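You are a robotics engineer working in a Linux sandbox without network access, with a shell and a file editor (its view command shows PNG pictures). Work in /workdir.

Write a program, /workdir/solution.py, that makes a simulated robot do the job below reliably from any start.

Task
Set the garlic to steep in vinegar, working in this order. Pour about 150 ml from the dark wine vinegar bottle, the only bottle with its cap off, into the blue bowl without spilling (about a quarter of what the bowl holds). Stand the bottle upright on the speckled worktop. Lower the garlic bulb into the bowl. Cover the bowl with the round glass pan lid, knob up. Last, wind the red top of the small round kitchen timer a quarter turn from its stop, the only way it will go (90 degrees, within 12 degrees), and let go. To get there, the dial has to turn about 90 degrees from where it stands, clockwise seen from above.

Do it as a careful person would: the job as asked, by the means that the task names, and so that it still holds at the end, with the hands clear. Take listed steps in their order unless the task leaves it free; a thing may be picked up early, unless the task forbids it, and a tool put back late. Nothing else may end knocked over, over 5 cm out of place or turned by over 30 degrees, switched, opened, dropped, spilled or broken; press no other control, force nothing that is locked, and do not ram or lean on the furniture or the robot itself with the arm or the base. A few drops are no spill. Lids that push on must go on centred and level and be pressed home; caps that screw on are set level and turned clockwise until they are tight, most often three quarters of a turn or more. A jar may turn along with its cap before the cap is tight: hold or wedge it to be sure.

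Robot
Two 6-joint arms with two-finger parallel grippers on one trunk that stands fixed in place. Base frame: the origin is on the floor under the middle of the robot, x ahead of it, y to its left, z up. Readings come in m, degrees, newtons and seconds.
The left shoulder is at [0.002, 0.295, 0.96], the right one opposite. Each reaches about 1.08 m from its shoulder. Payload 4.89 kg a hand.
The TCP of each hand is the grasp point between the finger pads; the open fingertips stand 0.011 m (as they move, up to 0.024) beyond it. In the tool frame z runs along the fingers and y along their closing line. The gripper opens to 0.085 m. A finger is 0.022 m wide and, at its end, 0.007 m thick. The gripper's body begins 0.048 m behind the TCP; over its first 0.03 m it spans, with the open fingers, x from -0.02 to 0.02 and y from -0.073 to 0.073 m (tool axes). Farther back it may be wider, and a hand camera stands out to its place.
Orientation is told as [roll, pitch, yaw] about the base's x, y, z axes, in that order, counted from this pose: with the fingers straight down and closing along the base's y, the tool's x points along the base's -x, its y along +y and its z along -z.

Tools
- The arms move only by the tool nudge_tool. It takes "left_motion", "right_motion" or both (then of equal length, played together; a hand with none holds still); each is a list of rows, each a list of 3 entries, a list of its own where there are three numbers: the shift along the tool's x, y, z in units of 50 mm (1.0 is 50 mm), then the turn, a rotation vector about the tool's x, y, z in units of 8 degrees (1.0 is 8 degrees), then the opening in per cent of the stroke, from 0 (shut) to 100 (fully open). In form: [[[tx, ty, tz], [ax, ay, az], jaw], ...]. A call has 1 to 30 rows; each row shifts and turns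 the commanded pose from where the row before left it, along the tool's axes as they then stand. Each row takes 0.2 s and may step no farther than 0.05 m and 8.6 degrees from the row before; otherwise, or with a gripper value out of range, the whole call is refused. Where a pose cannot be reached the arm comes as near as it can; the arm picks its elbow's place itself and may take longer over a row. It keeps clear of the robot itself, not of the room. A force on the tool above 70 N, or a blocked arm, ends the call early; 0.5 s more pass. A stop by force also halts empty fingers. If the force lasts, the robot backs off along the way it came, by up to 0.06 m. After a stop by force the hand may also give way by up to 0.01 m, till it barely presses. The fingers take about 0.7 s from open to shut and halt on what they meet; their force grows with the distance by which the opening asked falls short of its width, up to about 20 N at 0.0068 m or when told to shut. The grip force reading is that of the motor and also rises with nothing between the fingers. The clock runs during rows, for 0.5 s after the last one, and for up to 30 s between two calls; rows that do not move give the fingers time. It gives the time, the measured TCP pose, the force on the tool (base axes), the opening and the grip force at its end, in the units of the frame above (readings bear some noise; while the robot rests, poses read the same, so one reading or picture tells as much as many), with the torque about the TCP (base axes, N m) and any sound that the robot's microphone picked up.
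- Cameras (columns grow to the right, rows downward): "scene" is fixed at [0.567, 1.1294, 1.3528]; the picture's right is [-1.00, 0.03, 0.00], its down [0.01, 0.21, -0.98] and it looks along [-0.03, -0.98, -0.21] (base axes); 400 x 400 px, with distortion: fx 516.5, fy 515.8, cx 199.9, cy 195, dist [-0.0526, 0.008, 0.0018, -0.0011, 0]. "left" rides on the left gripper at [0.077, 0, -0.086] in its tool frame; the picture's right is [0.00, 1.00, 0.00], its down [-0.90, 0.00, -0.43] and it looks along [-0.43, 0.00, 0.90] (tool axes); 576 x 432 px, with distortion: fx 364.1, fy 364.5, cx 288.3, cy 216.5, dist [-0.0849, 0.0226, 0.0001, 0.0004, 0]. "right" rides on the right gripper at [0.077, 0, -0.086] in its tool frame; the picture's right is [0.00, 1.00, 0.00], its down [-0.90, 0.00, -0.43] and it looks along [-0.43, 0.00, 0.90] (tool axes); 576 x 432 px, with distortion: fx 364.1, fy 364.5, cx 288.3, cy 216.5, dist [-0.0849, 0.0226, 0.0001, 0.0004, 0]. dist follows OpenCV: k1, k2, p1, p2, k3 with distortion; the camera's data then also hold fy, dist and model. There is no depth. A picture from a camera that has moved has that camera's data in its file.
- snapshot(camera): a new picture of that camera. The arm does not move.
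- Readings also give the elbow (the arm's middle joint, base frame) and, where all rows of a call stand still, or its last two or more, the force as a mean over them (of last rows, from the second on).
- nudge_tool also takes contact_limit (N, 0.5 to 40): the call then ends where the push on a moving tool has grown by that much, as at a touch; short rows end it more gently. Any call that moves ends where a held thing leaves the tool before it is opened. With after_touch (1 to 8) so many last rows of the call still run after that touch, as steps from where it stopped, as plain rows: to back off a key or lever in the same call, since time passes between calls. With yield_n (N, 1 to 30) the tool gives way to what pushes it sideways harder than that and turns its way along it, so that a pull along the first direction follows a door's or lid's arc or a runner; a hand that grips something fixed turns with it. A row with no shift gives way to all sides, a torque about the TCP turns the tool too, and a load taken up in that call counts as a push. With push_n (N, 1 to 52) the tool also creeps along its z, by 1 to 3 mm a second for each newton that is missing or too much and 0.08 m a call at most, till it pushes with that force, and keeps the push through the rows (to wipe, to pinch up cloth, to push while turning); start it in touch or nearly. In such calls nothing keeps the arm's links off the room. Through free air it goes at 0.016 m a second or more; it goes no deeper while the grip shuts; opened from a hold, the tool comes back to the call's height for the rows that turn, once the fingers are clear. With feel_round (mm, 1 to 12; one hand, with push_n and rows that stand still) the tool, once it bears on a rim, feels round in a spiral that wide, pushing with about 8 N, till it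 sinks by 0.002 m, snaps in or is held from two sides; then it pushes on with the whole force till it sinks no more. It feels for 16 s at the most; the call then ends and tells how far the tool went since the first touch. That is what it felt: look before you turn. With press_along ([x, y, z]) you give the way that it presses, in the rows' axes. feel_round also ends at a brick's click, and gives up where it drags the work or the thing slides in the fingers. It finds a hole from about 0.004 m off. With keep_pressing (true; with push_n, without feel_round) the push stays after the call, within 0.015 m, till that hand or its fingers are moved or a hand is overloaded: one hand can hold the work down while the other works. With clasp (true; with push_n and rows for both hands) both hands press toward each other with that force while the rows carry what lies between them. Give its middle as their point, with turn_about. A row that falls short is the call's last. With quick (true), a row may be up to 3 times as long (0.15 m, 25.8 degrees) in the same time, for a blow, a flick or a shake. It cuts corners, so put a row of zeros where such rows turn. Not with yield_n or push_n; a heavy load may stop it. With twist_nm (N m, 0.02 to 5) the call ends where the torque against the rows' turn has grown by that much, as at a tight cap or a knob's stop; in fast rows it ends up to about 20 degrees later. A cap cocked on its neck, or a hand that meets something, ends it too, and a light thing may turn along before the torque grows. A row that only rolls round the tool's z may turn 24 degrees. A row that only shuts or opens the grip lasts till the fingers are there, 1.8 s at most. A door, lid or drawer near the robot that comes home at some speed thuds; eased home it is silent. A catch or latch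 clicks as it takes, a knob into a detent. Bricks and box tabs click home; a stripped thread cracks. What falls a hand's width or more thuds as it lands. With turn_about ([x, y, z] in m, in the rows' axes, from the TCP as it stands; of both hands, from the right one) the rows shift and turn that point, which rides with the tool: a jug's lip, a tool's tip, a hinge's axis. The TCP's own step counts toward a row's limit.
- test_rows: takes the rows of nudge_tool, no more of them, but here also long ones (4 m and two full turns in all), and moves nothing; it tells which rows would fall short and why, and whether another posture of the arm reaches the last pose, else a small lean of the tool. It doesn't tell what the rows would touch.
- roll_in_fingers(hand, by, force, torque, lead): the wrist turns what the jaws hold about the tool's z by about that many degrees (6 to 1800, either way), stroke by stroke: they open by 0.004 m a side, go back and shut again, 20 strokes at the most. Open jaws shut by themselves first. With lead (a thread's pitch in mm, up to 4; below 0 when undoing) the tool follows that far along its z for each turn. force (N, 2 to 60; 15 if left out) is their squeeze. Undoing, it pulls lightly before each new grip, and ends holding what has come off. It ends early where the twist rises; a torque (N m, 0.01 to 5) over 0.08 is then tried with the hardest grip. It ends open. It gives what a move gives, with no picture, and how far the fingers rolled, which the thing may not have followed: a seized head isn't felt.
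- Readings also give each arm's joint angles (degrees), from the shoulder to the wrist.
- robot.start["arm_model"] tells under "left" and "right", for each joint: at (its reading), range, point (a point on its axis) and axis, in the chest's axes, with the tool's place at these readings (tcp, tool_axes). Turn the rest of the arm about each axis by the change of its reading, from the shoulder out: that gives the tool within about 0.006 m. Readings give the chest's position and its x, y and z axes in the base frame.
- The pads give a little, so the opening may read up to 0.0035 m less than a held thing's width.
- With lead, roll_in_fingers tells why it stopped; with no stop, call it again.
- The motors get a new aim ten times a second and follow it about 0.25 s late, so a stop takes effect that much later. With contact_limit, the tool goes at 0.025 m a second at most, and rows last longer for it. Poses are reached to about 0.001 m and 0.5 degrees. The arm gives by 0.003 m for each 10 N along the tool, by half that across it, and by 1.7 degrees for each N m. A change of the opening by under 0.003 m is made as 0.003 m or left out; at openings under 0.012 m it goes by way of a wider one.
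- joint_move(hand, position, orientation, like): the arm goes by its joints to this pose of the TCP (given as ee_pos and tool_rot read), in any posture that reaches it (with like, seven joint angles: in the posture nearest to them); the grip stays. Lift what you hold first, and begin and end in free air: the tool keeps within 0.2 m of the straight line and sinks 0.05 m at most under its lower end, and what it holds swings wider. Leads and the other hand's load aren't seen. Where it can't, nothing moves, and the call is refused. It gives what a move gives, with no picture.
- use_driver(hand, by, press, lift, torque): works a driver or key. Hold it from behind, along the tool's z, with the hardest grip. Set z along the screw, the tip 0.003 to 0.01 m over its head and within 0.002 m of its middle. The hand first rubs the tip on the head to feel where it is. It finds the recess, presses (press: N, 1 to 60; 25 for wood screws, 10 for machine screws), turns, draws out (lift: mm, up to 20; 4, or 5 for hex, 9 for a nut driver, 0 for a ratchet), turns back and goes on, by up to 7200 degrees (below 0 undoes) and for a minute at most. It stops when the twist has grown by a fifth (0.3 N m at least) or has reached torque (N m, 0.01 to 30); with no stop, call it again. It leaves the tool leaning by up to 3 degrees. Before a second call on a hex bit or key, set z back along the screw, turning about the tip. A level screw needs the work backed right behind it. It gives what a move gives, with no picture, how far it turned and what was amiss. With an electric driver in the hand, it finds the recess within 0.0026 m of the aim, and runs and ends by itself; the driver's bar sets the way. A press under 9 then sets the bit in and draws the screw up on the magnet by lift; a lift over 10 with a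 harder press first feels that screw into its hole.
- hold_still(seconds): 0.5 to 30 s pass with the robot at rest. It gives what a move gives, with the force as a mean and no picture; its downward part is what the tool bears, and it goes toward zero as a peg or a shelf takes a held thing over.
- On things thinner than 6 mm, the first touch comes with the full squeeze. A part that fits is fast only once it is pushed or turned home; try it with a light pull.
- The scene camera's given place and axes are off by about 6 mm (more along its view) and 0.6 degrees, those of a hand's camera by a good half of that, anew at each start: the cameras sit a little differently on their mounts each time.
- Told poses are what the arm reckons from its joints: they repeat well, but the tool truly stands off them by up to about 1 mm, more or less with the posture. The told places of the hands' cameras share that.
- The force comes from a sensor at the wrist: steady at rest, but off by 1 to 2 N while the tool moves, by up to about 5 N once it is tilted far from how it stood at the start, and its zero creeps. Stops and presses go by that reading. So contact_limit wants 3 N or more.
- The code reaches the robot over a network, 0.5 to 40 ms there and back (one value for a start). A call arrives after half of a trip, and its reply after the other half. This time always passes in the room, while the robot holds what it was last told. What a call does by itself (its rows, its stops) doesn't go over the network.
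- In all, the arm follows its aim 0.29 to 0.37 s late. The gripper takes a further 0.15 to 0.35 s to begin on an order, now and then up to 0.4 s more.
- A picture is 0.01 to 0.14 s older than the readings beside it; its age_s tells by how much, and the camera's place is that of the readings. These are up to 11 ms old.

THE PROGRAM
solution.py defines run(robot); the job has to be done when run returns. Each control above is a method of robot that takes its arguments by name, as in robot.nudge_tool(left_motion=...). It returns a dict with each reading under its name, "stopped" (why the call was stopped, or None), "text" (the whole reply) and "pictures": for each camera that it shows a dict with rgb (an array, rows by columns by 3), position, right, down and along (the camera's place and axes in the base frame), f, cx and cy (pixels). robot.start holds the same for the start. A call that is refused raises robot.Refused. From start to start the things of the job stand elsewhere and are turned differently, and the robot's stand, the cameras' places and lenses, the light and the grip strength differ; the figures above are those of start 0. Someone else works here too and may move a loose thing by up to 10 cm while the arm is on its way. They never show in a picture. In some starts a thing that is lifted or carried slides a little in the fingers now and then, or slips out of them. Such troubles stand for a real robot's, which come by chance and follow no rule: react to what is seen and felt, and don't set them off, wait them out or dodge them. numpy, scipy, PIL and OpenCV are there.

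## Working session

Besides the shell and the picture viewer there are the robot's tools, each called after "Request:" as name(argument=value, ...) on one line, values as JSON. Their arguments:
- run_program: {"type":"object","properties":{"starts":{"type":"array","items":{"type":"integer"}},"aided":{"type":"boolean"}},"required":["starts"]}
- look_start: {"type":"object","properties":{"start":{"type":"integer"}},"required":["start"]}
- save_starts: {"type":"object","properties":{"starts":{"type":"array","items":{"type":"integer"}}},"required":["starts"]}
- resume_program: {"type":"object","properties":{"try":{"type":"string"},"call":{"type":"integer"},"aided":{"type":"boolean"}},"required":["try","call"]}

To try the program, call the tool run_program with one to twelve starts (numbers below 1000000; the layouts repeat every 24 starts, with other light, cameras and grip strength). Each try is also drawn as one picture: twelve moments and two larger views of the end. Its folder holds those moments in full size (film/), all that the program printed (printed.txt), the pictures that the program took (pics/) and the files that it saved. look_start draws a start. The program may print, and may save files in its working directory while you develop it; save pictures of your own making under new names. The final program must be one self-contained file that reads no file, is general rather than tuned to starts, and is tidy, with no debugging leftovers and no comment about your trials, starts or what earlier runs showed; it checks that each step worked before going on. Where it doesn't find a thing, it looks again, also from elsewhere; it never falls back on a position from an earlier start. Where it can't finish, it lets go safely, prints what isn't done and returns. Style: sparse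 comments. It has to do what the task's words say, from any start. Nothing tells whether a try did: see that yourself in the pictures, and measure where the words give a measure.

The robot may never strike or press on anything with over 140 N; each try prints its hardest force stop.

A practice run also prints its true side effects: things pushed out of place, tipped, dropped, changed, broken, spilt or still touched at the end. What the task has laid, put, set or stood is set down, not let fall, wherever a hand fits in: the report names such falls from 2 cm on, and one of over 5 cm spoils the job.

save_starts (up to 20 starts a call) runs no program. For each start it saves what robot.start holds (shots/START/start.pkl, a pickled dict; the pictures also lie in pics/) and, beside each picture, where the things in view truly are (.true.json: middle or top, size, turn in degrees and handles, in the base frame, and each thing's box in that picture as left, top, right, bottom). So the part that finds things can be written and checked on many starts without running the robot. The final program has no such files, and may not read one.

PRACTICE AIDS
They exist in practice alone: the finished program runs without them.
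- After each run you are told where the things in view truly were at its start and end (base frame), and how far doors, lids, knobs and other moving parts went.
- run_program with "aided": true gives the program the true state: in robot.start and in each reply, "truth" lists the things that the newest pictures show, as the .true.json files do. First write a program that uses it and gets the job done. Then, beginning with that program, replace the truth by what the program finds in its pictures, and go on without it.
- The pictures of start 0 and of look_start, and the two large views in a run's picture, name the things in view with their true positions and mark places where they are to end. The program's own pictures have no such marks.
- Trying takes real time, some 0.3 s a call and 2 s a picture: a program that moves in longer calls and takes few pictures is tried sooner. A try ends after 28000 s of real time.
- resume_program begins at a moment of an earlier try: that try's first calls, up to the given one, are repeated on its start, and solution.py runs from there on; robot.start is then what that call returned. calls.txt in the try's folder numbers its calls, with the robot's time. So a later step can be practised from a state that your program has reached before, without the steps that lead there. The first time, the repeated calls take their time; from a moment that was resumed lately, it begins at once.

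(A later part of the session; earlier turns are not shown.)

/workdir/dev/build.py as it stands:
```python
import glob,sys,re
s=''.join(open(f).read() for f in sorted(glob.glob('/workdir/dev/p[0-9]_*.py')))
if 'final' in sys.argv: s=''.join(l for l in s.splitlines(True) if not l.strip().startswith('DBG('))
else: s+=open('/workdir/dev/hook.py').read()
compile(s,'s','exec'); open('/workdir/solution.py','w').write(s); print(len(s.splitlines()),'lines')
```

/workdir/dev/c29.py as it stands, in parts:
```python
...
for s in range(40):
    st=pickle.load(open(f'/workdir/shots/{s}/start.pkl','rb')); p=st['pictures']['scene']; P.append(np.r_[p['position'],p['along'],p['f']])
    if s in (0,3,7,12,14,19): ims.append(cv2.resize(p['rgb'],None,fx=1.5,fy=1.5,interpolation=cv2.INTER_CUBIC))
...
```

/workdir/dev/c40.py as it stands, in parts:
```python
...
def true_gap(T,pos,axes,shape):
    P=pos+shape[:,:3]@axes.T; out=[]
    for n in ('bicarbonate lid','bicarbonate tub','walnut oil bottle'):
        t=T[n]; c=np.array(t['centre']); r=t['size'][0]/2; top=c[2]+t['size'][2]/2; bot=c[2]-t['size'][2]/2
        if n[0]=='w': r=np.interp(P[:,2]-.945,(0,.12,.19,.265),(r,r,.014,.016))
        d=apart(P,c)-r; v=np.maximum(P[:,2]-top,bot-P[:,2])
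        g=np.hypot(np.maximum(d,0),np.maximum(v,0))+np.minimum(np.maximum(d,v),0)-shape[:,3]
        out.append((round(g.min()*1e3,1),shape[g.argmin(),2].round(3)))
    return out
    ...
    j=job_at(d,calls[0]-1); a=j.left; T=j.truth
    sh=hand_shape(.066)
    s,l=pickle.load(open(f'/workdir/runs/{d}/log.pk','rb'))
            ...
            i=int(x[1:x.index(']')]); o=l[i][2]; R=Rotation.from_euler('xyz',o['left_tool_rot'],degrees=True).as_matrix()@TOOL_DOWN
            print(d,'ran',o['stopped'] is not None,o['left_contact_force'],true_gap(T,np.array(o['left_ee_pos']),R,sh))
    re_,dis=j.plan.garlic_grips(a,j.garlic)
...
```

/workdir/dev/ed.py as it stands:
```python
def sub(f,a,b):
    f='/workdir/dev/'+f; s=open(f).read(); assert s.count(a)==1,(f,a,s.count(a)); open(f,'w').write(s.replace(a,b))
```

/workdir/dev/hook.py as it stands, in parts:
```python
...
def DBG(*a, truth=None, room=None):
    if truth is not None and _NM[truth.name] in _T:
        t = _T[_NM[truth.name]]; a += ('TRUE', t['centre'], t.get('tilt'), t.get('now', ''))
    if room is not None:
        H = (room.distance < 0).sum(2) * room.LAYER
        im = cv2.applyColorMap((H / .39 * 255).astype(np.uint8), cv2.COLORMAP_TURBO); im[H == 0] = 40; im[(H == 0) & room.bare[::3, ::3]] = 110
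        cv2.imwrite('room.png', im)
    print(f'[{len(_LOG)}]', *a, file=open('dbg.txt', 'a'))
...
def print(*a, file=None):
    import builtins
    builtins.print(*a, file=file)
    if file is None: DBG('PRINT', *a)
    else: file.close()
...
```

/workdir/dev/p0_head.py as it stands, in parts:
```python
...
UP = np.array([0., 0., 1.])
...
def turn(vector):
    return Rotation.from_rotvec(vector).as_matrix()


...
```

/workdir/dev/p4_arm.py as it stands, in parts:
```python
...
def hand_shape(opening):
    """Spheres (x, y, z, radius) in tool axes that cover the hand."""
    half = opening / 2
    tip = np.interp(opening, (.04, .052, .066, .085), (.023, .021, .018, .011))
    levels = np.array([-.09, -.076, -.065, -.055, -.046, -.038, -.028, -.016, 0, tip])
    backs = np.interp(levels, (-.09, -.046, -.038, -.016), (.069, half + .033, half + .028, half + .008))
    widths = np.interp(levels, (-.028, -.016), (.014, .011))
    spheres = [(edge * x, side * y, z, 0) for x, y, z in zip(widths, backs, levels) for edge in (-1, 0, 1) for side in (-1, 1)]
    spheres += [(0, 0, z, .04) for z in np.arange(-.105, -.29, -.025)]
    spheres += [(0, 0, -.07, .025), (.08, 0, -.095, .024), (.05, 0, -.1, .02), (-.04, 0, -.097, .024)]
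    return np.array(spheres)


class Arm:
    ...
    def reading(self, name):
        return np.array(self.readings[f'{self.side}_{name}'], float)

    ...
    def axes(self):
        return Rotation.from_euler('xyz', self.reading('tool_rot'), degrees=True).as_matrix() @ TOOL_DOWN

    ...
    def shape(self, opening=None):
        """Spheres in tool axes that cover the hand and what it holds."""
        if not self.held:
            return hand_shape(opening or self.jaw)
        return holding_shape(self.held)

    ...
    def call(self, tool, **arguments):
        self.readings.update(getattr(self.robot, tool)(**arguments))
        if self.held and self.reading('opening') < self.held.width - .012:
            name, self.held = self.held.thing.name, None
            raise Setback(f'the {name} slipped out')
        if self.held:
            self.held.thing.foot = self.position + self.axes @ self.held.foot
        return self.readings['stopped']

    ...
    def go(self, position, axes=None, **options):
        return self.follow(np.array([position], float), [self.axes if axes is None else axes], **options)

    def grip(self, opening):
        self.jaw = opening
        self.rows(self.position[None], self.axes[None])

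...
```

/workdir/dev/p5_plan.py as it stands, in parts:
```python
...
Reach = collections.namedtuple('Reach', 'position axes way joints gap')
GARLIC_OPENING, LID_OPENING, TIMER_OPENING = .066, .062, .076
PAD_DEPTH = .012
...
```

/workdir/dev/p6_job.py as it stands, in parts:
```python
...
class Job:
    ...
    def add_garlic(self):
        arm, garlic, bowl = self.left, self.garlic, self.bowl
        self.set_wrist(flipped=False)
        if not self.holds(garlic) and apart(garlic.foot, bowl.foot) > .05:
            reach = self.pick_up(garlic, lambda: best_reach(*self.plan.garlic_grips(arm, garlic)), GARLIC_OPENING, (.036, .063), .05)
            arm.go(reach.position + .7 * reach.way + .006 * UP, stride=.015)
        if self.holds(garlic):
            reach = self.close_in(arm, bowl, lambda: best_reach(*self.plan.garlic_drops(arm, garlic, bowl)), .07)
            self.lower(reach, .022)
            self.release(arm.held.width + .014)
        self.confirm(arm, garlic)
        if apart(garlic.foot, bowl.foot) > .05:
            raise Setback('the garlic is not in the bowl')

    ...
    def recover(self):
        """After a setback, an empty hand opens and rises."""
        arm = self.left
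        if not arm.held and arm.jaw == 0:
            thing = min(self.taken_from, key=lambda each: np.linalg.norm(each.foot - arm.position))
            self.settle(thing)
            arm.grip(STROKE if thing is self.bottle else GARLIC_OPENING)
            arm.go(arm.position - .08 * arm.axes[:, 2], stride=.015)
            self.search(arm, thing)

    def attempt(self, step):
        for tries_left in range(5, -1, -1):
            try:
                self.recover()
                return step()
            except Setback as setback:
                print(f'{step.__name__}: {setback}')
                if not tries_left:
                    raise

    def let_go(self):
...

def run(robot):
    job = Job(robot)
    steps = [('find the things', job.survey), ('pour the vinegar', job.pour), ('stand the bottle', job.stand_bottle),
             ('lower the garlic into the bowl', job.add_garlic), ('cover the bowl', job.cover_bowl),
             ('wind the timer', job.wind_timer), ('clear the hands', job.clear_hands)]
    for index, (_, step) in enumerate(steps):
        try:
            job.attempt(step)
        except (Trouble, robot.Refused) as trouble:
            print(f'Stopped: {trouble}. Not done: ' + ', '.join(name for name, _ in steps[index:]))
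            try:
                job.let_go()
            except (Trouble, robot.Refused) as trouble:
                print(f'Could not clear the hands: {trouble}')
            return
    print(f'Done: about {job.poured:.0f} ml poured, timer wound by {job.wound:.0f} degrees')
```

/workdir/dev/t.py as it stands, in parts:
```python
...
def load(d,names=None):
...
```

```bash
cd /workdir/dev; python3 - <<'E'
s=open('c40.py').read()
s=s.replace("    P=pos+shape[:,:3]@axes.T; out=[]","    shape=np.vstack([shape-[0,0,k,0] for k in np.arange(0,.12,.004)]); P=pos+shape[:,:3]@axes.T; out=[]")
s=s.replace("true_gap(T,np.array(o['left_ee_pos']),R,sh))","true_gap(T,np.array([.762,.025,.967])+[T['garlic bulb']['centre'][0]>.8 and .05 or 0,0,0]-.009*R[:,2],R,sh),o['left_ee_pos'],np.degrees(np.arcsin(-R[2,2])).round(),np.degrees(np.arctan2(R[1,2],R[0,2])).round())")
open('c40.py','w').write(s)
E
python3 c40.py 009_start5 010_start11 010_start8 010_start9 010_start12 010_start6  009_start21 | sed 's/np.float64//g'
```

```text
009_start5 ran True [0.0, 0.5, 0.5] [((9.5), (-0.069)), ((2.7), (-0.046)), ((16.9), (0.018))] [0.7625, 0.0296, 0.9856] 60.0 -50.0
009_start5 ran False [-0.6, 2.5, 1.5] [((18.5), (-0.069)), ((4.4), (-0.038)), ((17.6), (0.018))] [0.762, 0.0262, 0.9749] 52.0 -40.0
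   new 0.0037 dip 68.0 head -50.0 [ 16.  35.  76. 129.  78. -32.] [((17.8), (-0.073)), ((5.9), (0.018)), ((4.8), (0.018))]
010_start11 ran True [1.3, -0.3, -0.4] [((7.4), (-0.076)), ((-1.9), (-0.046)), ((18.5), (0.018))] [0.7544, 0.0312, 0.9853] 60.0 -40.0
010_start11 ran False [0.0, 1.2, 0.0] [((3.6), (-0.086)), ((-2.1), (-0.038)), ((6.4), (0.018))] [0.7607, 0.0233, 0.9751] 76.0 -20.0
   new 0.0056 dip 60.0 head -40.0 [ 16.  33.  84. 145.  78. -21.] [((18.0), (-0.076)), ((4.2), (-0.038)), ((11.8), (0.018))]
010_start8 ran False [-2.2, -0.4, 2.4] [((29.8), (-0.073)), ((4.2), (-0.038)), ((19.2), (0.018))] [0.7582, 0.027, 0.9736] 45.0 -30.0
   new 0.0071 dip 52.0 head -40.0 [ 15.  33.  90. 158.  75. -10.] [((18.8), (-0.069)), ((4.6), (-0.038)), ((17.5), (0.018))]
010_start9 ran False [-0.4, 0.2, 0.2] [((17.6), (-0.076)), ((5.8), (0.018)), ((5.1), (0.018))] [0.7612, 0.0282, 0.9754] 68.0 -49.0
   new 0.0062 dip 68.0 head -50.0 [ 16.  35.  76. 129.  78. -32.] [((17.8), (-0.073)), ((5.9), (0.018)), ((4.8), (0.018))]
010_start12 ran False [0.4, -1.2, -0.1] [((19.9), (-0.065)), ((6.0), (0.018)), ((11.0), (0.018))] [0.7598, 0.0278, 0.9746] 60.0 -50.0
   new 0.0062 dip 60.0 head -60.0 [ 13.  34.  81. 136.  69. -23.] [((20.4), (-0.059)), ((6.2), (0.018)), ((9.7), (0.018))]
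010_start6 ran False [0.8, -1.2, 1.8] [((-4.1), (-0.095)), ((-0.6), (-0.095)), ((-31.3), (-0.076))] [0.7367, 0.0854, 0.9762] 76.0 -91.0
   new 0.0062 dip 60.0 head -60.0 [ 13.  34.  81. 136.  69. -23.] [((17.9), (-0.065)), ((5.2), (0.018)), ((9.7), (0.018))]
009_start21 ran False [1.8, -0.2, 1.1] [((17.8), (-0.076)), ((4.2), (-0.038)), ((11.6), (0.018))] [0.8089, 0.0275, 0.9754] 60.0 -40.0
   new 0.0056 dip 60.0 head -40.0 [ 15.  39.  74. 141.  78. -22.] [((18.0), (-0.076)), ((4.2), (-0.038)), ((11.8), (0.018))]
[('bicarbonate lid', [0.075, 0.073, 0.011]), ('bicarbonate tub', [0.068, 0.068, 0.118]), ('walnut oil bottle', [0.064, 0.064, 0.261]), ('garlic bulb', [0.054, 0.051, 0.056])]
```

```bash
cd /workdir/dev; cat > c41.py <<'E'
import pickle,sys,numpy as np
for d in sys.argv[1:]:
    s,l=pickle.load(open(f'{d}/log.pk','rb')); T={}
    for i,(n,k,o) in enumerate(l,1):
        for t in o.get('truth') or []:
            if t['name'] in ('wine vinegar bottle','garlic bulb','saucepan lid','dial','kitchen timer') or 'centre' not in t: continue
            c=np.array(t['centre'])
            if t['name'] in T and np.linalg.norm(c-T[t['name']])>.0015: print(d[-12:],i,t['name'],T[t['name']],c,o.get('left_ee_pos'))
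            elif t['name'] in T: continue
            T[t['name']]=c
E
python3 c41.py ../runs/009_* ../runs/01[012]_*; python3 - <<'E'
import pickle
for d,i in (('009_start5',139),('010_start11',133)):
    s,l=pickle.load(open(f'/workdir/runs/{d}/log.pk','rb')); print(l[i][2]['text'][:700]); print(l[i-2][2]['left_contact_force'],l[i-2][2]['left_moment'])
E
```

```text
s/009_start5 140 bicarbonate tub [ 0.728 -0.05   1.004] [ 0.728 -0.054  1.004] [0.7625, 0.0296, 0.9856]
s/009_start5 140 bicarbonate lid [ 0.728 -0.05   1.061] [ 0.728 -0.054  1.061] [0.7625, 0.0296, 0.9856]
/010_start11 148 bicarbonate tub [ 0.728 -0.05   1.004] [ 0.73  -0.054  1.004] [0.7607, 0.0233, 0.9751]
/010_start11 148 bicarbonate lid [ 0.728 -0.05   1.061] [ 0.73  -0.054  1.061] [0.7607, 0.0233, 0.9751]
/010_start12 118 bicarbonate lid [ 0.728 -0.05   1.061] [ 0.73  -0.052  1.061] [0.6384, -0.011, 1.0545]
/010_start12 118 bicarbonate tub [ 0.728 -0.05   1.004] [ 0.73  -0.052  1.004] [0.6384, -0.011, 1.0545]
s/010_start8 137 bicarbonate tub [ 0.728 -0.05   1.004] [ 0.729 -0.052  1.004] [0.7582, 0.027, 0.9736]
s/010_start8 137 bicarbonate lid [ 0.728 -0.05   1.061] [ 0.729 -0.052  1.061] [0.7582, 0.027, 0.9736]
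time: 186.3
left_ee_pos: [0.7625, 0.0296, 0.9856]
left_tool_rot: [-11.2, -28.2, -27.4]
left_contact_force: [0.0, 0.5, 0.5]
left_moment: [0.01, 0.08, 0.0]
left_opening: 0.0663
left_finger_force: 0.1
left_joint angles: [14.3, 33.0, 0.0, 81.7, 139.9, 72.9, -12.0]
left_elbow: [0.2831, 0.3559, 1.3161]
right_ee_pos: [0.3988, -0.3994, 1.2901]
right_tool_rot: [-0.1, -0.2, 0.0]
right_contact_force: [-0.1, -0.4, -0.4]
right_moment: [0.06, -0.02, 0.0]
right_opening: 0.0851
right_finger_force: 0.1
right_joint angles: [-19.8, -19.5, 0.0, 83.6, 64.3, 90.0, -19.8]
right_elbow: [-0.0709, -0.3649, 1.3609]
left joints allow a turn about the tool's z of: [160.0, -180.0]
chest position: [0.0002, 0.0001, 0.9601]Traceback (most recent call last):
  File "<stdin>", line 3, in <module>
KeyError: 'left_contact_force'
```

```bash
cd /workdir/dev; python3 - <<'E'
from ed import sub
sub('p4_arm.py','''(-.09, -.046, -.038, -.016), (.069, half + .033, half + .028, half + .008))''','''(-.09, -.046, -.038, -.01), (.069, half + .036, half + .034, half + .008))''')
sub('p4_arm.py','''-.028, -.016, 0, tip])''','''-.026, -.012, 0, tip])''')
sub('p4_arm.py','''np.interp(levels, (-.028, -.016), (.014, .011))''','''np.interp(levels, (-.026, -.012), (.015, .011))''')
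sub('p5_plan.py','= .066, .062, .076','= .064, .062, .076')
sub('p6_job.py','(.036, .063)','(.036, .061)')
E
sed -i 's/hand_shape(.066)/hand_shape(.064)/' c40.py; python3 c40.py 009_start5 010_start11 010_start8 010_start9 010_start12 010_start6  009_start21 | sed 's/np.float64//g' | grep -v "start6 ran"
```

```text
009_start5 ran True [0.0, 0.5, 0.5] [((8.0), (-0.067)), ((-1.3), (-0.038)), ((16.3), (0.018))] [0.7625, 0.0296, 0.9856] 60.0 -50.0
009_start5 ran False [-0.6, 2.5, 1.5] [((17.1), (-0.069)), ((0.6), (-0.038)), ((16.9), (0.018))] [0.762, 0.0262, 0.9749] 52.0 -40.0
   new 0.0036 dip 68.0 head -50.0 [ 16.  35.  76. 129.  78. -32.] [((16.7), (-0.073)), ((5.8), (-0.026)), ((4.5), (0.018))]
010_start11 ran True [1.3, -0.3, -0.4] [((6.2), (-0.076)), ((-5.8), (-0.038)), ((17.9), (0.018))] [0.7544, 0.0312, 0.9853] 60.0 -40.0
010_start11 ran False [0.0, 1.2, 0.0] [((2.8), (-0.086)), ((-4.0), (-0.038)), ((6.1), (0.018))] [0.7607, 0.0233, 0.9751] 76.0 -20.0
   new 0.0062 dip 60.0 head -40.0 [ 16.  33.  84. 145.  78. -21.] [((16.9), (-0.076)), ((1.3), (-0.038)), ((11.3), (0.018))]
010_start8 ran False [-2.2, -0.4, 2.4] [((28.6), (-0.073)), ((1.1), (-0.038)), ((18.4), (0.018))] [0.7582, 0.027, 0.9736] 45.0 -30.0
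   new 0.0081 dip 45.0 head -40.0 [ 14.  33.  94. 169.  72.  -9.] [((26.5), (-0.065)), ((6.5), (-0.038)), ((16.3), (0.018))]
010_start9 ran False [-0.4, 0.2, 0.2] [((16.5), (-0.073)), ((5.5), (-0.026)), ((4.8), (0.018))] [0.7612, 0.0282, 0.9754] 68.0 -49.0
   new 0.0067 dip 68.0 head -50.0 [ 16.  35.  76. 129.  78. -32.] [((16.7), (-0.073)), ((5.8), (-0.026)), ((4.5), (0.018))]
010_start12 ran False [0.4, -1.2, -0.1] [((18.6), (-0.067)), ((6.5), (-0.038)), ((10.5), (0.018))] [0.7598, 0.0278, 0.9746] 60.0 -50.0
   new 0.0068 dip 60.0 head -60.0 [ 13.  34.  81. 136.  69. -23.] [((18.8), (-0.059)), ((7.0), (0.018)), ((9.3), (0.018))]
   new 0.0066 dip 60.0 head -60.0 [ 13.  34.  81. 136.  69. -23.] [((16.4), (-0.063)), ((6.0), (0.018)), ((9.3), (0.018))]
009_start21 ran False [1.8, -0.2, 1.1] [((16.7), (-0.076)), ((1.3), (-0.038)), ((11.1), (0.018))] [0.8089, 0.0275, 0.9754] 60.0 -40.0
   new 0.0065 dip 60.0 head -50.0 [ 13.  39.  73. 137.  73. -23.] [((16.7), (-0.069)), ((4.3), (-0.038)), ((10.3), (0.018))]
[('bicarbonate lid', [0.075, 0.073, 0.011]), ('bicarbonate tub', [0.068, 0.068, 0.118]), ('walnut oil bottle', [0.064, 0.064, 0.261]), ('garlic bulb', [0.054, 0.051, 0.056])]
```

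```bash
cd /workdir/dev; python3 - <<'E'
from ed import sub
sub('p4_arm.py',"self.reading('opening') < self.held.width - .012:","self.reading('opening') < .005:")
f='p6_job.py'
sub(f,'''        """After a setback, an empty hand opens and rises."""
        arm = self.left
        if not arm.held and arm.jaw == 0:
''','''        """After a setback the left hand tries its hold; if it has lost its load, it rises and looks for it."""
        arm = self.left
        if arm.held:
            arm.grip(0.)
        elif arm.jaw == 0:
''')
sub(f,'''        for tries_left in range(5, -1, -1):
            try:
                self.recover()
                return step()
            except Setback as setback:
                print(f'{step.__name__}: {setback}')
                if not tries_left:
                    raise
''','''        for failures in itertools.count():
            try:
                if failures:
                    self.recover()
                return step()
            except Setback as setback:
                print(f'{step.__name__}: {setback}')
                if failures == 6:
                    raise
''')
s=open('hook.py').read()
s=s.replace("def run(robot):\n","""def _faults(mode):
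    DBG('mode', mode)
    def twist(arm, deg):
        T = turn(np.radians([0, deg, 0])); arm.held = arm.held._replace(foot=T @ arm.held.foot, axes=T @ arm.held.axes)
    def wrap(cls, name, before=None, after=None):
        f = getattr(cls, name); n = [0]
        def g(s, *a, **k):
            n[0] += 1; i = n[0]
            if before: before(s, i, *a)
            r = f(s, *a, **k)
            if after: after(s, i, *a)
            return r
        g.__name__ = name; setattr(cls, name, g)
    def drop(name):
        done = []
        def after(j, i, thing, *a):
            if thing.name == name and not done:
                done.append(1); arm = j.left; held, arm.held = arm.held, None
                arm.grip(.07); arm.go(arm.position + .05 * UP, stride=.015); arm.held = held; arm.grip(0.)
        wrap(Job, 'pick_up', after=after)
    def shift(step, name, d):
        def before(j, i):
            if i == 1: t = getattr(j, name); t.foot = t.foot + np.r_[d, 0]
        wrap(Job, step, before=before)
    if mode in (0, 1): wrap(Job, 'take_bottle', after=lambda j, i: i == 1 and twist(j.left, 13 if mode else -13))
    if mode in (2, 3):
        st = []
        wrap(Job, 'stand_bottle', before=lambda j, i: st.append(1))
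        wrap(Job, 'present_bottle', after=lambda j, i: st == [1] and (st.append(1), twist(j.left, 12 if mode == 2 else -12)))
    if mode in (0, 2): drop('garlic'); shift('wind_timer', 'timer', (.03, .06))
    if mode in (1, 3): drop('lid'); shift('add_garlic', 'bowl', (-.04, -.05))
    if mode == 2: shift('take_bottle', 'bottle', (-.06, .02))
    if mode == 3: shift('pour', 'bowl', (-.03, -.07))
def run(robot):
    if FAULTS: _faults(int(abs(robot.start['left_ee_pos'][0]) * 1e4) % 4)
""").replace("_T = {}","FAULTS = True\n_T = {}")
open('hook.py','w').write(s)
import pickle
print([(s,int(abs(pickle.load(open(f'/workdir/shots/{s}/start.pkl','rb'))['left_ee_pos'][0])*1e4)%4) for s in range(24,40)])
E
python3 build.py
```

```text
[(24, 2), (25, 0), (26, 3), (27, 3), (28, 0), (29, 1), (30, 2), (31, 0), (32, 0), (33, 2), (34, 0), (35, 1), (36, 1), (37, 2), (38, 0), (39, 0)]
1438 lines
```

```bash
cd /workdir && cat dev/hook.py && cat dev/build.py && wc -l dev/p*.py && cat dev/p6_job.py
```

```text
# ---- dev only ----
import pickle, time as _time
np.set_printoptions(precision=4, suppress=True, linewidth=170)
FAULTS = True
_T = {}
_NM = {'bottle': 'wine vinegar bottle', 'bowl': 'cereal bowl', 'lid': 'saucepan lid', 'garlic': 'garlic bulb', 'timer': 'dial'}
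_LOG = []
def DBG(*a, truth=None, room=None):
    if truth is not None and _NM[truth.name] in _T:
        t = _T[_NM[truth.name]]; a += ('TRUE', t['centre'], t.get('tilt'), t.get('now', ''))
    if room is not None:
        H = (room.distance < 0).sum(2) * room.LAYER
        im = cv2.applyColorMap((H / .39 * 255).astype(np.uint8), cv2.COLORMAP_TURBO); im[H == 0] = 40; im[(H == 0) & room.bare[::3, ::3]] = 110
        cv2.imwrite('room.png', im)
    print(f'[{len(_LOG)}]', *a, file=open('dbg.txt', 'a'))
class _Proxy:
    def __init__(s, r): s.r = r; s.start = r.start; s.Refused = r.Refused
    def __getattr__(s, n):
        def f(**k):
            o = getattr(s.r, n)(**k)
            _LOG.append((n, k, o))
            for t in o.get('truth') or []: _T[t['name']] = t
            if o.get('stopped') and not k.get('contact_limit'): print('   STOPPED', o['stopped'])
            for l in o.get('text', '').split('\n'):
                if 'microphone' in l or 'sound' in l or 'heard' in l: print('   SOUND', l[:200])
            return o
        return f
_run = run
def print(*a, file=None):
    import builtins
    builtins.print(*a, file=file)
    if file is None: DBG('PRINT', *a)
    else: file.close()
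def _faults(mode):
    DBG('mode', mode)
    def twist(arm, deg):
        T = turn(np.radians([0, deg, 0])); arm.held = arm.held._replace(foot=T @ arm.held.foot, axes=T @ arm.held.axes)
    def wrap(cls, name, before=None, after=None):
        f = getattr(cls, name); n = [0]
        def g(s, *a, **k):
            n[0] += 1; i = n[0]
            if before: before(s, i, *a)
            r = f(s, *a, **k)
            if after: after(s, i, *a)
            return r
        g.__name__ = name; setattr(cls, name, g)
    def drop(name):
        done = []
        def after(j, i, thing, *a):
            if thing.name == name and not done:
                done.append(1); arm = j.left; held, arm.held = arm.held, None
                arm.grip(.07); arm.go(arm.position + .05 * UP, stride=.015); arm.held = held; arm.grip(0.)
        wrap(Job, 'pick_up', after=after)
    def shift(step, name, d):
        def before(j, i):
            if i == 1: t = getattr(j, name); t.foot = t.foot + np.r_[d, 0]
        wrap(Job, step, before=before)
    if mode in (0, 1): wrap(Job, 'take_bottle', after=lambda j, i: i == 1 and twist(j.left, 13 if mode else -13))
    if mode in (2, 3):
        st = []
        wrap(Job, 'stand_bottle', before=lambda j, i: st.append(1))
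        wrap(Job, 'present_bottle', after=lambda j, i: st == [1] and (st.append(1), twist(j.left, 12 if mode == 2 else -12)))
    if mode in (0, 2): drop('garlic'); shift('wind_timer', 'timer', (.03, .06))
    if mode in (1, 3): drop('lid'); shift('add_garlic', 'bowl', (-.04, -.05))
    if mode == 2: shift('take_bottle', 'bottle', (-.06, .02))
    if mode == 3: shift('pour', 'bowl', (-.03, -.07))
def run(robot):
    if FAULTS: _faults(int(abs(robot.start['left_ee_pos'][0]) * 1e4) % 4)
    try: _run(_Proxy(robot))
    finally:
        pickle.dump((robot.start, _LOG), open('log.pk', 'wb')); print('cpu', round(_time.process_time()), 'calls', len(_LOG), 'rss', __import__('resource').getrusage(0).ru_maxrss // 1024)
import glob,sys,re
s=''.join(open(f).read() for f in sorted(glob.glob('/workdir/dev/p[0-9]_*.py')))
if 'final' in sys.argv: s=''.join(l for l in s.splitlines(True) if not l.strip().startswith('DBG('))
else: s+=open('/workdir/dev/hook.py').read()
compile(s,'s','exec'); open('/workdir/solution.py','w').write(s); print(len(s.splitlines()),'lines')
   89 dev/p0_head.py
  161 dev/p1_view.py
  206 dev/p2_find.py
   70 dev/p3_room.py
  156 dev/p4_arm.py
  235 dev/p5_plan.py
  448 dev/p6_job.py
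   25 dev/prof.py
 1390 total


# The job

MILLILITRES, AFTERFLOW = 150, 9
WIND_DEGREES = 92

# Tool poses as position, heading, dip and roll.
LEFT_REST = (.48, .3, 1.28), 0, 90, 180
LEFT_REST_FLIPPED = (.55, .25, 1.26), -25, 25, 0
RIGHT_REST = (.4, -.4, 1.29), 0, 90, 180
RIGHT_TOUR = [((.47, -.2, 1.27), 35, 90, 180), ((.46, -.27, 1.25), 10, 68, 150), ((.46, -.36, 1.27), 0, 90, 180),
              ((.44, -.46, 1.27), -10, 90, 180), ((.42, -.36, 1.26), -40, 90, 180)]
LEFT_TOUR = [((.6, .2, 1.26), -50, 90, 180), ((.52, 0, 1.26), 0, 90, 180), ((.66, .06, 1.27), -30, 70, 90),
             ((.72, .06, 1.27), -60, 55, 0), ((.6, .15, 1.27), -30, 70, 90)]
LEFT_TOUR_FLIPPED = [LEFT_REST_FLIPPED, ((.55, .03, 1.24), -12, 22, 0)]


def pose(position, *angles):
    return np.array(position), aim(*angles)


class Job:
    def __init__(self, robot):
        readings = dict(robot.start)
        self.arms = self.left, self.right = Arm(robot, readings, 'left'), Arm(robot, readings, 'right')
        self.things = self.bottle, self.bowl, self.garlic, self.lid, self.timer = Bottle(), Bowl(), Garlic(), Lid(), Timer()
        self.plan = self.top = self.empty_bowl = None
        self.taken_from = {}
        self.poured = self.wound = 0.

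    # Looking

    def tour(self, arm, stops, shift):
        views = []
        for position, *angles in stops:
            arm.go(*pose(np.add(position, shift), *angles))
            views.append(arm.look())
        return views

    def survey(self):
        """Find the worktop, the free space and the five things."""
        views = []
        self.left.go(*pose(*LEFT_REST))
        for shift in ((0, 0, 0), (-.04, .04, .01), (-.03, -.04, .01)):
            self.set_wrist(flipped=False)
            views += self.tour(self.right, RIGHT_TOUR, shift)
            self.right.go(*pose(*RIGHT_REST))
            upright = self.tour(self.left, LEFT_TOUR, shift)
            self.left.go(*pose(*LEFT_REST))
            self.set_wrist(flipped=True)
            views += upright + self.tour(self.left, LEFT_TOUR_FLIPPED, shift)
            self.top, mounts = calibrate(views, self.top or worktop_height(*upright[:2]))
            for arm in self.arms:
                arm.mount = mounts[arm.side]
            everywhere = at(map_points(5).reshape(-1, 2), self.top)
            for thing in self.things:
                score, foot = thing.best_fit(views, self.places_for(thing, everywhere))
                DBG('survey', thing.name, round(score, 2), foot, truth=thing)
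                if score > thing.sure:
                    thing.foot = foot
            missing = [thing.name for thing in self.things if thing.foot is None]
            if not missing:
                self.plan = Planner(Room(views, self.top, self.things), self.things, self.arms)
                DBG('room', self.top, mounts, room=self.plan.room)
                return
            self.left.go(*pose(*LEFT_REST_FLIPPED))
        raise Trouble('not found: ' + ', '.join(missing))

    def places_for(self, thing, places):
        """Those of the places that no other thing takes up."""
        for other in self.things:
            if other is not thing and other.foot is not None and abs(other.foot[2] - places[0, 2]) < .005:
                places = places[apart(places, other.foot) > min(other.radii[0], thing.radii[0])]
        return places

    def spot(self, thing, views, reach=.12):
        """Where near its last place the views show a thing, or None."""
        feet = self.places_for(thing, patch(thing.foot, reach, .004))
        if thing.foot[2] > self.top + .005:
            feet = np.vstack([feet, self.places_for(thing, patch(at(thing.foot, self.top), reach + .05, .004))])
        score, foot = thing.best_fit(views, feet)
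        home_score, home = thing.best_fit(views, patch(thing.foot, .004, .002))
        DBG('spot', thing.name, len(views), round(score, 2), foot, 'moved', (1e3 * apart(foot, thing.foot)).round(1), 'home', round(home_score, 2), truth=thing)
        if home_score > max(.6 * thing.sure, .8 * score):
            return home
        return foot if score > thing.sure else None

    def in_place(self, thing, view):
        """Where a view shows a thing, if that is about its last place; else None."""
        foot = self.spot(thing, [view])
        return foot if foot is not None and np.linalg.norm(foot - thing.foot) < .008 else None

    def search(self, arm, thing):
        """Look for a thing from several places."""
        views = []
        thing.doubt = .06
        try:
            while len(views) < 6:
                self.travel(arm, self.plan.vantage(arm, thing, views))
                views.append(arm.look())
                foot = self.spot(thing, views[-4:], .06 + .05 * len(views)) if len(views) > 1 else None
                if foot is not None:
                    thing.foot = foot
                    return
        finally:
            thing.doubt = 0.
        raise Setback(f'the {thing.name} cannot be found')

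    def confirm(self, arm, thing):
        """Bring a thing's place up to date; gives the view if it was where it was expected."""
        view = arm.look()
        foot = self.in_place(thing, view)
        if foot is None:
            return self.search(arm, thing)
        thing.foot = foot
        return view

    def close_in(self, arm, thing, choose, short):
        """Come along a chosen reach to a distance short of its end, watching that the thing stays in place."""
        settled = False
        for _ in range(5):
            reach, before = choose(), thing.foot
            self.line_up(arm, reach)
            length = np.linalg.norm(reach.way)
            for part in np.linspace(1, short / length, int((length - short) / .03) + 2):
                self.approach(arm, reach.position + part * reach.way, reach, thing)
                if self.in_place(thing, arm.look()) is None and not settled:
                    break
            else:
                return reach
            self.back_out(arm, reach, thing)
            settled = apart(thing.foot, before) < .005
        raise Setback(f'the {thing.name} does not stay in place')

    # Moving

    def travel(self, arm, joints):
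        pace = dict(stride=.024, swing=5.) if arm.held else {}
        arm.follow(*self.plan.route(arm, joints), **pace)

    def line_up(self, arm, reach):
        try:
            self.travel(arm, reach.joints[0])
        except Setback:
            self.plan.failed.append(reach)
            raise

    def approach(self, arm, position, reach, thing):
        """Feel forward along a reach towards a thing."""
        if np.linalg.norm(arm.position - position) > .002:
            touched = arm.go(position, reach.axes, stride=.006, contact_limit=4)
            if touched and np.linalg.norm(arm.position - position) > .004:
                self.plan.failed.append(reach)
                self.back_out(arm, reach, thing)
                raise Setback(f'the hand met something on its way to the {thing.name}')

    def back_out(self, arm, reach, thing):
        arm.go(reach.position + reach.way, stride=.015)
        self.search(arm, thing)

    def rest(self, arm):
        flipped = arm.joints[4] < 0
        position, axes = pose(*(RIGHT_REST if arm is self.right else LEFT_REST_FLIPPED if flipped else LEFT_REST))
        if np.linalg.norm(arm.position - position) > .01:
            self.travel(arm, arm.solve(position[None], axes[None], FLIPPED_WRIST if flipped else UPRIGHT_WRIST)[0][0])

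    def set_wrist(self, flipped):
        """The left wrist is flipped to grip from the side and upright to grip from above."""
        if (self.left.joints[4] < 0) != flipped:
            if self.plan:
                self.rest(self.left)
            self.left.change_posture(*pose(*(LEFT_REST_FLIPPED if flipped else LEFT_REST)),
                                     FLIPPED_WRIST if flipped else UPRIGHT_WRIST)

    def grasp(self, arm, thing, choose, opening, widths, short):
        """Close the fingers on a thing; gives the reach by which they came."""
        arm.jaw = opening
        reach = self.close_in(arm, thing, choose, short)
        DBG('grasp', thing.name, 'gap', round(reach.gap, 4), 'q', reach.joints[-1].round(0), truth=thing)
        self.approach(arm, reach.position, reach, thing)
        arm.grip(0.)
        DBG('  opening', arm.reading('opening'), 'F', arm.reading('contact_force'), 'off', 1e3 * (arm.position - reach.position))
        if not widths[0] < arm.reading('opening') < widths[1]:
            arm.grip(opening)
            self.back_out(arm, reach, thing)
            raise Setback(f'the fingers missed the {thing.name}')
        return reach

    def pick_up(self, thing, choose, opening, widths, short):
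        arm = self.left
        reach = self.grasp(arm, thing, choose, opening, widths, short)
        arm.held = Held(thing, arm.axes.T @ (thing.foot - arm.position), arm.axes.T, arm.reading('opening'))
        self.taken_from[thing] = thing.foot
        arm.go(arm.position + .012 * UP, stride=.006)
        DBG('  lifted', arm.reading('opening'), 'F', arm.reading('contact_force'), 'M', arm.reading('moment'), truth=thing)
        return reach

    def settle(self, thing):
        """Expect a thing that has left the hand on what lies under it."""
        on_bowl = {self.garlic: self.bowl.inner_heights[0], self.lid: self.bowl.heights[-1]}.get(thing, 0)
        thing.foot = at(thing.foot, self.top + on_bowl * (apart(thing.foot, self.bowl.foot) < .07))

    def lower(self, reach, early):
        """Lower the held thing till it bears; gives by how much it did so too soon, which may be up to early."""
        arm, thing = self.left, self.left.held.thing
        if np.linalg.norm(reach.way) > .05:
            self.approach(arm, reach.position + .03 * UP, reach, self.bowl)
        touched = arm.go(reach.position - .014 * UP, reach.axes, stride=.003, contact_limit=4)
        above = arm.position[2] - reach.position[2]
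        DBG('set down', thing.name, touched, 'above', round(above, 4), 'F', arm.reading('contact_force'))
        if not touched or above > early:
            self.plan.failed.append(reach)
            arm.go(reach.position + reach.way, stride=.015)
            raise Setback(f'the {thing.name} did not come to rest where it should')
        return above

    def release(self, opening):
        arm = self.left
        self.settle(arm.held.thing)
        arm.held = None
        arm.grip(opening)
        arm.go(arm.position - .11 * arm.axes[:, 2], stride=.015)

    # The steps

    def holds(self, thing):
        return self.left.held is not None and self.left.held.thing is thing

    def take_bottle(self):
        if not self.holds(self.bottle):
            self.pick_up(self.bottle, lambda: self.plan.bottle_grips(self.left, self.bottle), STROKE, (.07, .082), .058)

    def watch_bowl(self):
        """Bring the right camera over the bowl; gives its view."""
        for _ in range(4):
            self.travel(self.right, self.plan.watch(self.right, self.bowl))
            view = self.confirm(self.right, self.bowl)
            if view:
                return view
        raise Setback('the bowl does not stay in place')

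    def hold_changed(self, view):
        """Measure how the bottle has turned and slid between the fingers; tells whether it has."""
        arm, held = self.left, self.left.held
        lean, slide = choices(np.arange(-24, 25), np.arange(-.008, .021, .002))
        leaning = turn(np.outer(np.radians(lean), (0, 1, 0)))
        axes = leaning @ held.axes
        feet = leaning @ held.foot - slide[:, None] * axes[..., 2]
        scores = self.bottle.pose_likeness(view, arm.position + feet @ arm.axes.T, arm.axes @ axes)
        best = scores.argmax()
        changed = scores[best] > max(.15, 1.25 * scores[(abs(lean) <= 3) & (abs(slide) < .003)].max())
        DBG('hold', lean[best], slide[best].round(3), scores[best].round(2), scores[(abs(lean) <= 3) & (abs(slide) < .003)].max().round(2), changed, truth=self.bottle)
        if changed:
            arm.held = held._replace(foot=feet[best], axes=axes[best])
        return changed

    def present_bottle(self):
        """Hold the bottle upright beside the bowl; gives the poses of the pour and a view of both."""
        for _ in range(5):
            place = self.bowl.foot
            poses, joints = self.plan.pour(self.left, self.bowl)
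            self.travel(self.left, joints)
            view = self.watch_bowl()
            if apart(self.bowl.foot, place) < .008 and not self.hold_changed(view):
                return poses, view
        raise Setback('the bowl or the bottle does not stay in place')

    def pour(self):
        arm = self.left
        if self.poured > .85 * MILLILITRES:
            return
        self.watch_bowl()
        self.take_bottle()
        poses, view = self.present_bottle()
        if self.poured == 0:
            self.empty_bowl = view, self.bowl.foot
        DBG('weigh', arm.call('hold_still', seconds=1), arm.call('hold_still', seconds=4), arm.reading('contact_force'))
        tilt = 60.
        self.bottle.dark_to = .13
        try:
            arm.follow(*poses(np.linspace(0, tilt, 21)[1:]), stride=.015, swing=3.5)
            self.dose(poses, tilt)
        finally:
            if arm.held:
                tilt = np.degrees(np.arccos((arm.axes @ arm.held.axes)[2, 2]))
                arm.rows(*poses(np.maximum(tilt - np.array([2, 5, 8, 11, 13, 14, 14, 14]), 0)))
                arm.follow(*poses(np.linspace(max(tilt - 14, 0), 0, 21)[1:]), stride=.015, swing=3.5)
        self.poured = self.bowl.contents(self.right.look(), *self.empty_bowl)
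        DBG('weigh', arm.call('hold_still', seconds=1), arm.call('hold_still', seconds=4), arm.reading('contact_force'))
        DBG('poured', self.poured, 'F', arm.reading('contact_force'))
        if self.poured < .85 * MILLILITRES:
            raise Setback('too little was poured')

    def dose(self, poses, tilt):
        """Tip the bottle by the level seen in the bowl till enough is in it."""
        arm, time = self.left, self.left.readings['time']
        while tilt < 105:
            view = self.right.look()
            score, foot = self.bowl.best_fit([view], patch(self.bowl.foot, .012, .004))
            if score < .6 * self.bowl.sure or apart(foot, self.bowl.foot) > .008:
                raise Setback('the bowl has left its place')
            level = self.bowl.contents(view, *self.empty_bowl)
            flow = max(level - self.poured, 0) / max(arm.readings['time'] - time, .5)
            self.poured, time = level, arm.readings['time']
            DBG('  tilt', round(tilt, 1), 'ml', round(level, 1), 'flow', round(flow, 1), 't', time, 'rim', round(score, 2))
            if level + flow + AFTERFLOW > MILLILITRES:
                return
            wanted = np.clip((MILLILITRES - level) / 5, 5, 12)
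            tilt += 1.5 if level < 2 else np.clip(.08 * (wanted - flow), -1, .8)
            if arm.rows(*poses([tilt])):
                raise Setback('the hand met something while pouring')
        raise Trouble('the bottle has run dry')

    def stand_bottle(self):
        arm, bottle = self.left, self.bottle
        leeway = .0035
        while self.holds(bottle):
            self.present_bottle()
            self.rest(self.right)
            reach = self.plan.bottle_stand(arm, bottle, self.bowl, self.garlic, self.lid, self.taken_from[bottle])
            self.travel(arm, reach.joints[0])
            early = self.lower(reach, .025)
            if early < leeway:
                self.release(STROKE)
            else:
                # The bottle has shifted in the fingers and may lean: have another look at it.
                arm.held = arm.held._replace(foot=arm.held.foot - early * arm.held.axes[:, 2])
                arm.go(reach.position + reach.way, stride=.015)
                leeway *= 2
        self.confirm(arm, bottle)

    def add_garlic(self):
        arm, garlic, bowl = self.left, self.garlic, self.bowl
        self.set_wrist(flipped=False)
        if not self.holds(garlic) and apart(garlic.foot, bowl.foot) > .05:
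            reach = self.pick_up(garlic, lambda: best_reach(*self.plan.garlic_grips(arm, garlic)), GARLIC_OPENING, (.036, .061), .05)
            arm.go(reach.position + .7 * reach.way + .006 * UP, stride=.015)
        if self.holds(garlic):
            reach = self.close_in(arm, bowl, lambda: best_reach(*self.plan.garlic_drops(arm, garlic, bowl)), .07)
            self.lower(reach, .022)
            self.release(arm.held.width + .014)
        self.confirm(arm, garlic)
        if apart(garlic.foot, bowl.foot) > .05:
            raise Setback('the garlic is not in the bowl')

    def cover_bowl(self):
        arm, lid, bowl = self.left, self.lid, self.bowl

        def grips():
            dip = self.plan.lid_dip(arm, lid, bowl)
            return best_reach(*self.plan.lid_reaches(arm, lid, lid.foot, dip, 0, [bowl]))

        def covers():
            return best_reach(*self.plan.carries(arm, bowl.foot + bowl.heights[-1] * UP, UPRIGHT_WRIST, [bowl, self.garlic], .004))

        if not self.holds(lid):
            self.pick_up(lid, grips, LID_OPENING, (.03, .047), .03)
            arm.go(arm.position + .02 * UP, stride=.01)
        self.lower(self.close_in(arm, bowl, covers, .02), .02)
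        self.release(LID_OPENING)
        self.confirm(arm, lid)
        self.confirm(arm, bowl)
        if np.linalg.norm(lid.foot - bowl.foot - bowl.heights[-1] * UP) > .01:
            raise Setback('the lid does not sit on the bowl')

    def wind_timer(self):
        """Wind the dial, in two strokes where there is no room for one."""
        self.rest(self.left)
        for _ in range(5):
            angle = WIND_DEGREES - self.wound
            if abs(angle) < 6:
                return
            cramped = angle > 50 and self.plan.timer_grips(self.right, self.timer, angle)[0].gaps.max() < .008
            self.turn_dial(angle / 2 if cramped else angle)
        raise Setback('the dial does not follow the hand')

    def turn_dial(self, angle):
        arm, timer = self.right, self.timer
        reach = self.grasp(arm, timer, lambda: best_reach(*self.plan.timer_grips(arm, timer, angle)), TIMER_OPENING, (.055, .067), .025)
        gripped, start = arm.look(), arm.axes
        steps = np.r_[np.zeros(7), np.linspace(0, -angle, int(abs(angle) / 5) + 2), -angle]
        axes = turn(np.outer(np.radians(steps), UP)) @ start
        pads = arm.position + PAD_DEPTH * start[:, 2]
        stopped = arm.rows(pads - PAD_DEPTH * axes[..., 2], axes, push_n=9, press_along=(-start[2]).tolist())
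        turned = -np.degrees(start @ turn_between(start, arm.axes))[2]
        slip = timer.slip(gripped, arm.look())
        DBG('wound', stopped, turned, slip, 'F', arm.reading('contact_force'), 'M', arm.reading('moment'), truth=timer)
        self.wound += turned - slip
        arm.grip(TIMER_OPENING)
        arm.go(reach.position + reach.way, stride=.015)

    def clear_hands(self):
        for arm in self.arms:
            self.rest(arm)

    def recover(self):
        """After a setback the left hand tries its hold; if it has lost its load, it rises and looks for it."""
        arm = self.left
        if arm.held:
            arm.grip(0.)
        elif arm.jaw == 0:
            thing = min(self.taken_from, key=lambda each: np.linalg.norm(each.foot - arm.position))
            self.settle(thing)
            arm.grip(STROKE if thing is self.bottle else GARLIC_OPENING)
            arm.go(arm.position - .08 * arm.axes[:, 2], stride=.015)
            self.search(arm, thing)

    def attempt(self, step):
        for failures in itertools.count():
            try:
                if failures:
                    self.recover()
                return step()
            except Setback as setback:
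                print(f'{step.__name__}: {setback}')
                if failures == 6:
                    raise

    def let_go(self):
        """Put back what is held and raise the hands."""
        arm = self.left
        if arm.held:
            like = FLIPPED_WRIST if arm.joints[4] < 0 else UPRIGHT_WRIST
            reach = best_reach(*self.plan.carries(arm, self.taken_from[arm.held.thing], like))
            self.travel(arm, reach.joints[0])
            self.lower(reach, .04)
            self.release(min(arm.held.width + .02, STROKE))
        if self.plan:
            self.clear_hands()


def run(robot):
    job = Job(robot)
    steps = [('find the things', job.survey), ('pour the vinegar', job.pour), ('stand the bottle', job.stand_bottle),
             ('lower the garlic into the bowl', job.add_garlic), ('cover the bowl', job.cover_bowl),
             ('wind the timer', job.wind_timer), ('clear the hands', job.clear_hands)]
    for index, (_, step) in enumerate(steps):
        try:
            job.attempt(step)
        except (Trouble, robot.Refused) as trouble:
            print(f'Stopped: {trouble}. Not done: ' + ', '.join(name for name, _ in steps[index:]))
            try:
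                job.let_go()
            except (Trouble, robot.Refused) as trouble:
                print(f'Could not clear the hands: {trouble}')
            return
    print(f'Done: about {job.poured:.0f} ml poured, timer wound by {job.wound:.0f} degrees')
```

```bash
cd /workdir && python3 dev/build.py && cat dev/s.sh && ls runs | tail -15
```

```text
1438 lines
#!/bin/bash
# summary of dev runs: s.sh 010
for d in /workdir/runs/$1_*; do echo "== $(basename $d) $(grep -E 'weigh' $d/dbg.txt | tr -d '[]' | awk '{z[NR]=$NF} END{printf "dW %.1f", z[2]-z[1]}') $(grep -E '\] poured' $d/dbg.txt | awk '{printf "ml %.0f",$3}') survey $(grep survey $d/dbg.txt | awk '{printf "%s ",$4}') gaps $(grep -E 'grasp' $d/dbg.txt | awk '{printf "%s ",$5}') pour $(grep 'pour plan' $d/dbg.txt | awk '{printf "%s ",$8}') minroute $(grep route $d/dbg.txt | awk '{print $6}' | sort -g | head -1) above $(grep 'set down' $d/dbg.txt | awk '{printf "%s ",$7}') searches $(grep -cE 'spot [a-z]+ 2 ' $d/dbg.txt)"; grep PRINT $d/dbg.txt | grep -vE "Done|cpu" | cut -c1-140; done
010_start8
010_start9
011_start0
011_start14
011_start17
011_start19
011_start2
011_start20
011_start4
011_start7
012_start1
012_start10
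012_start22
012_start23
012_start3
```

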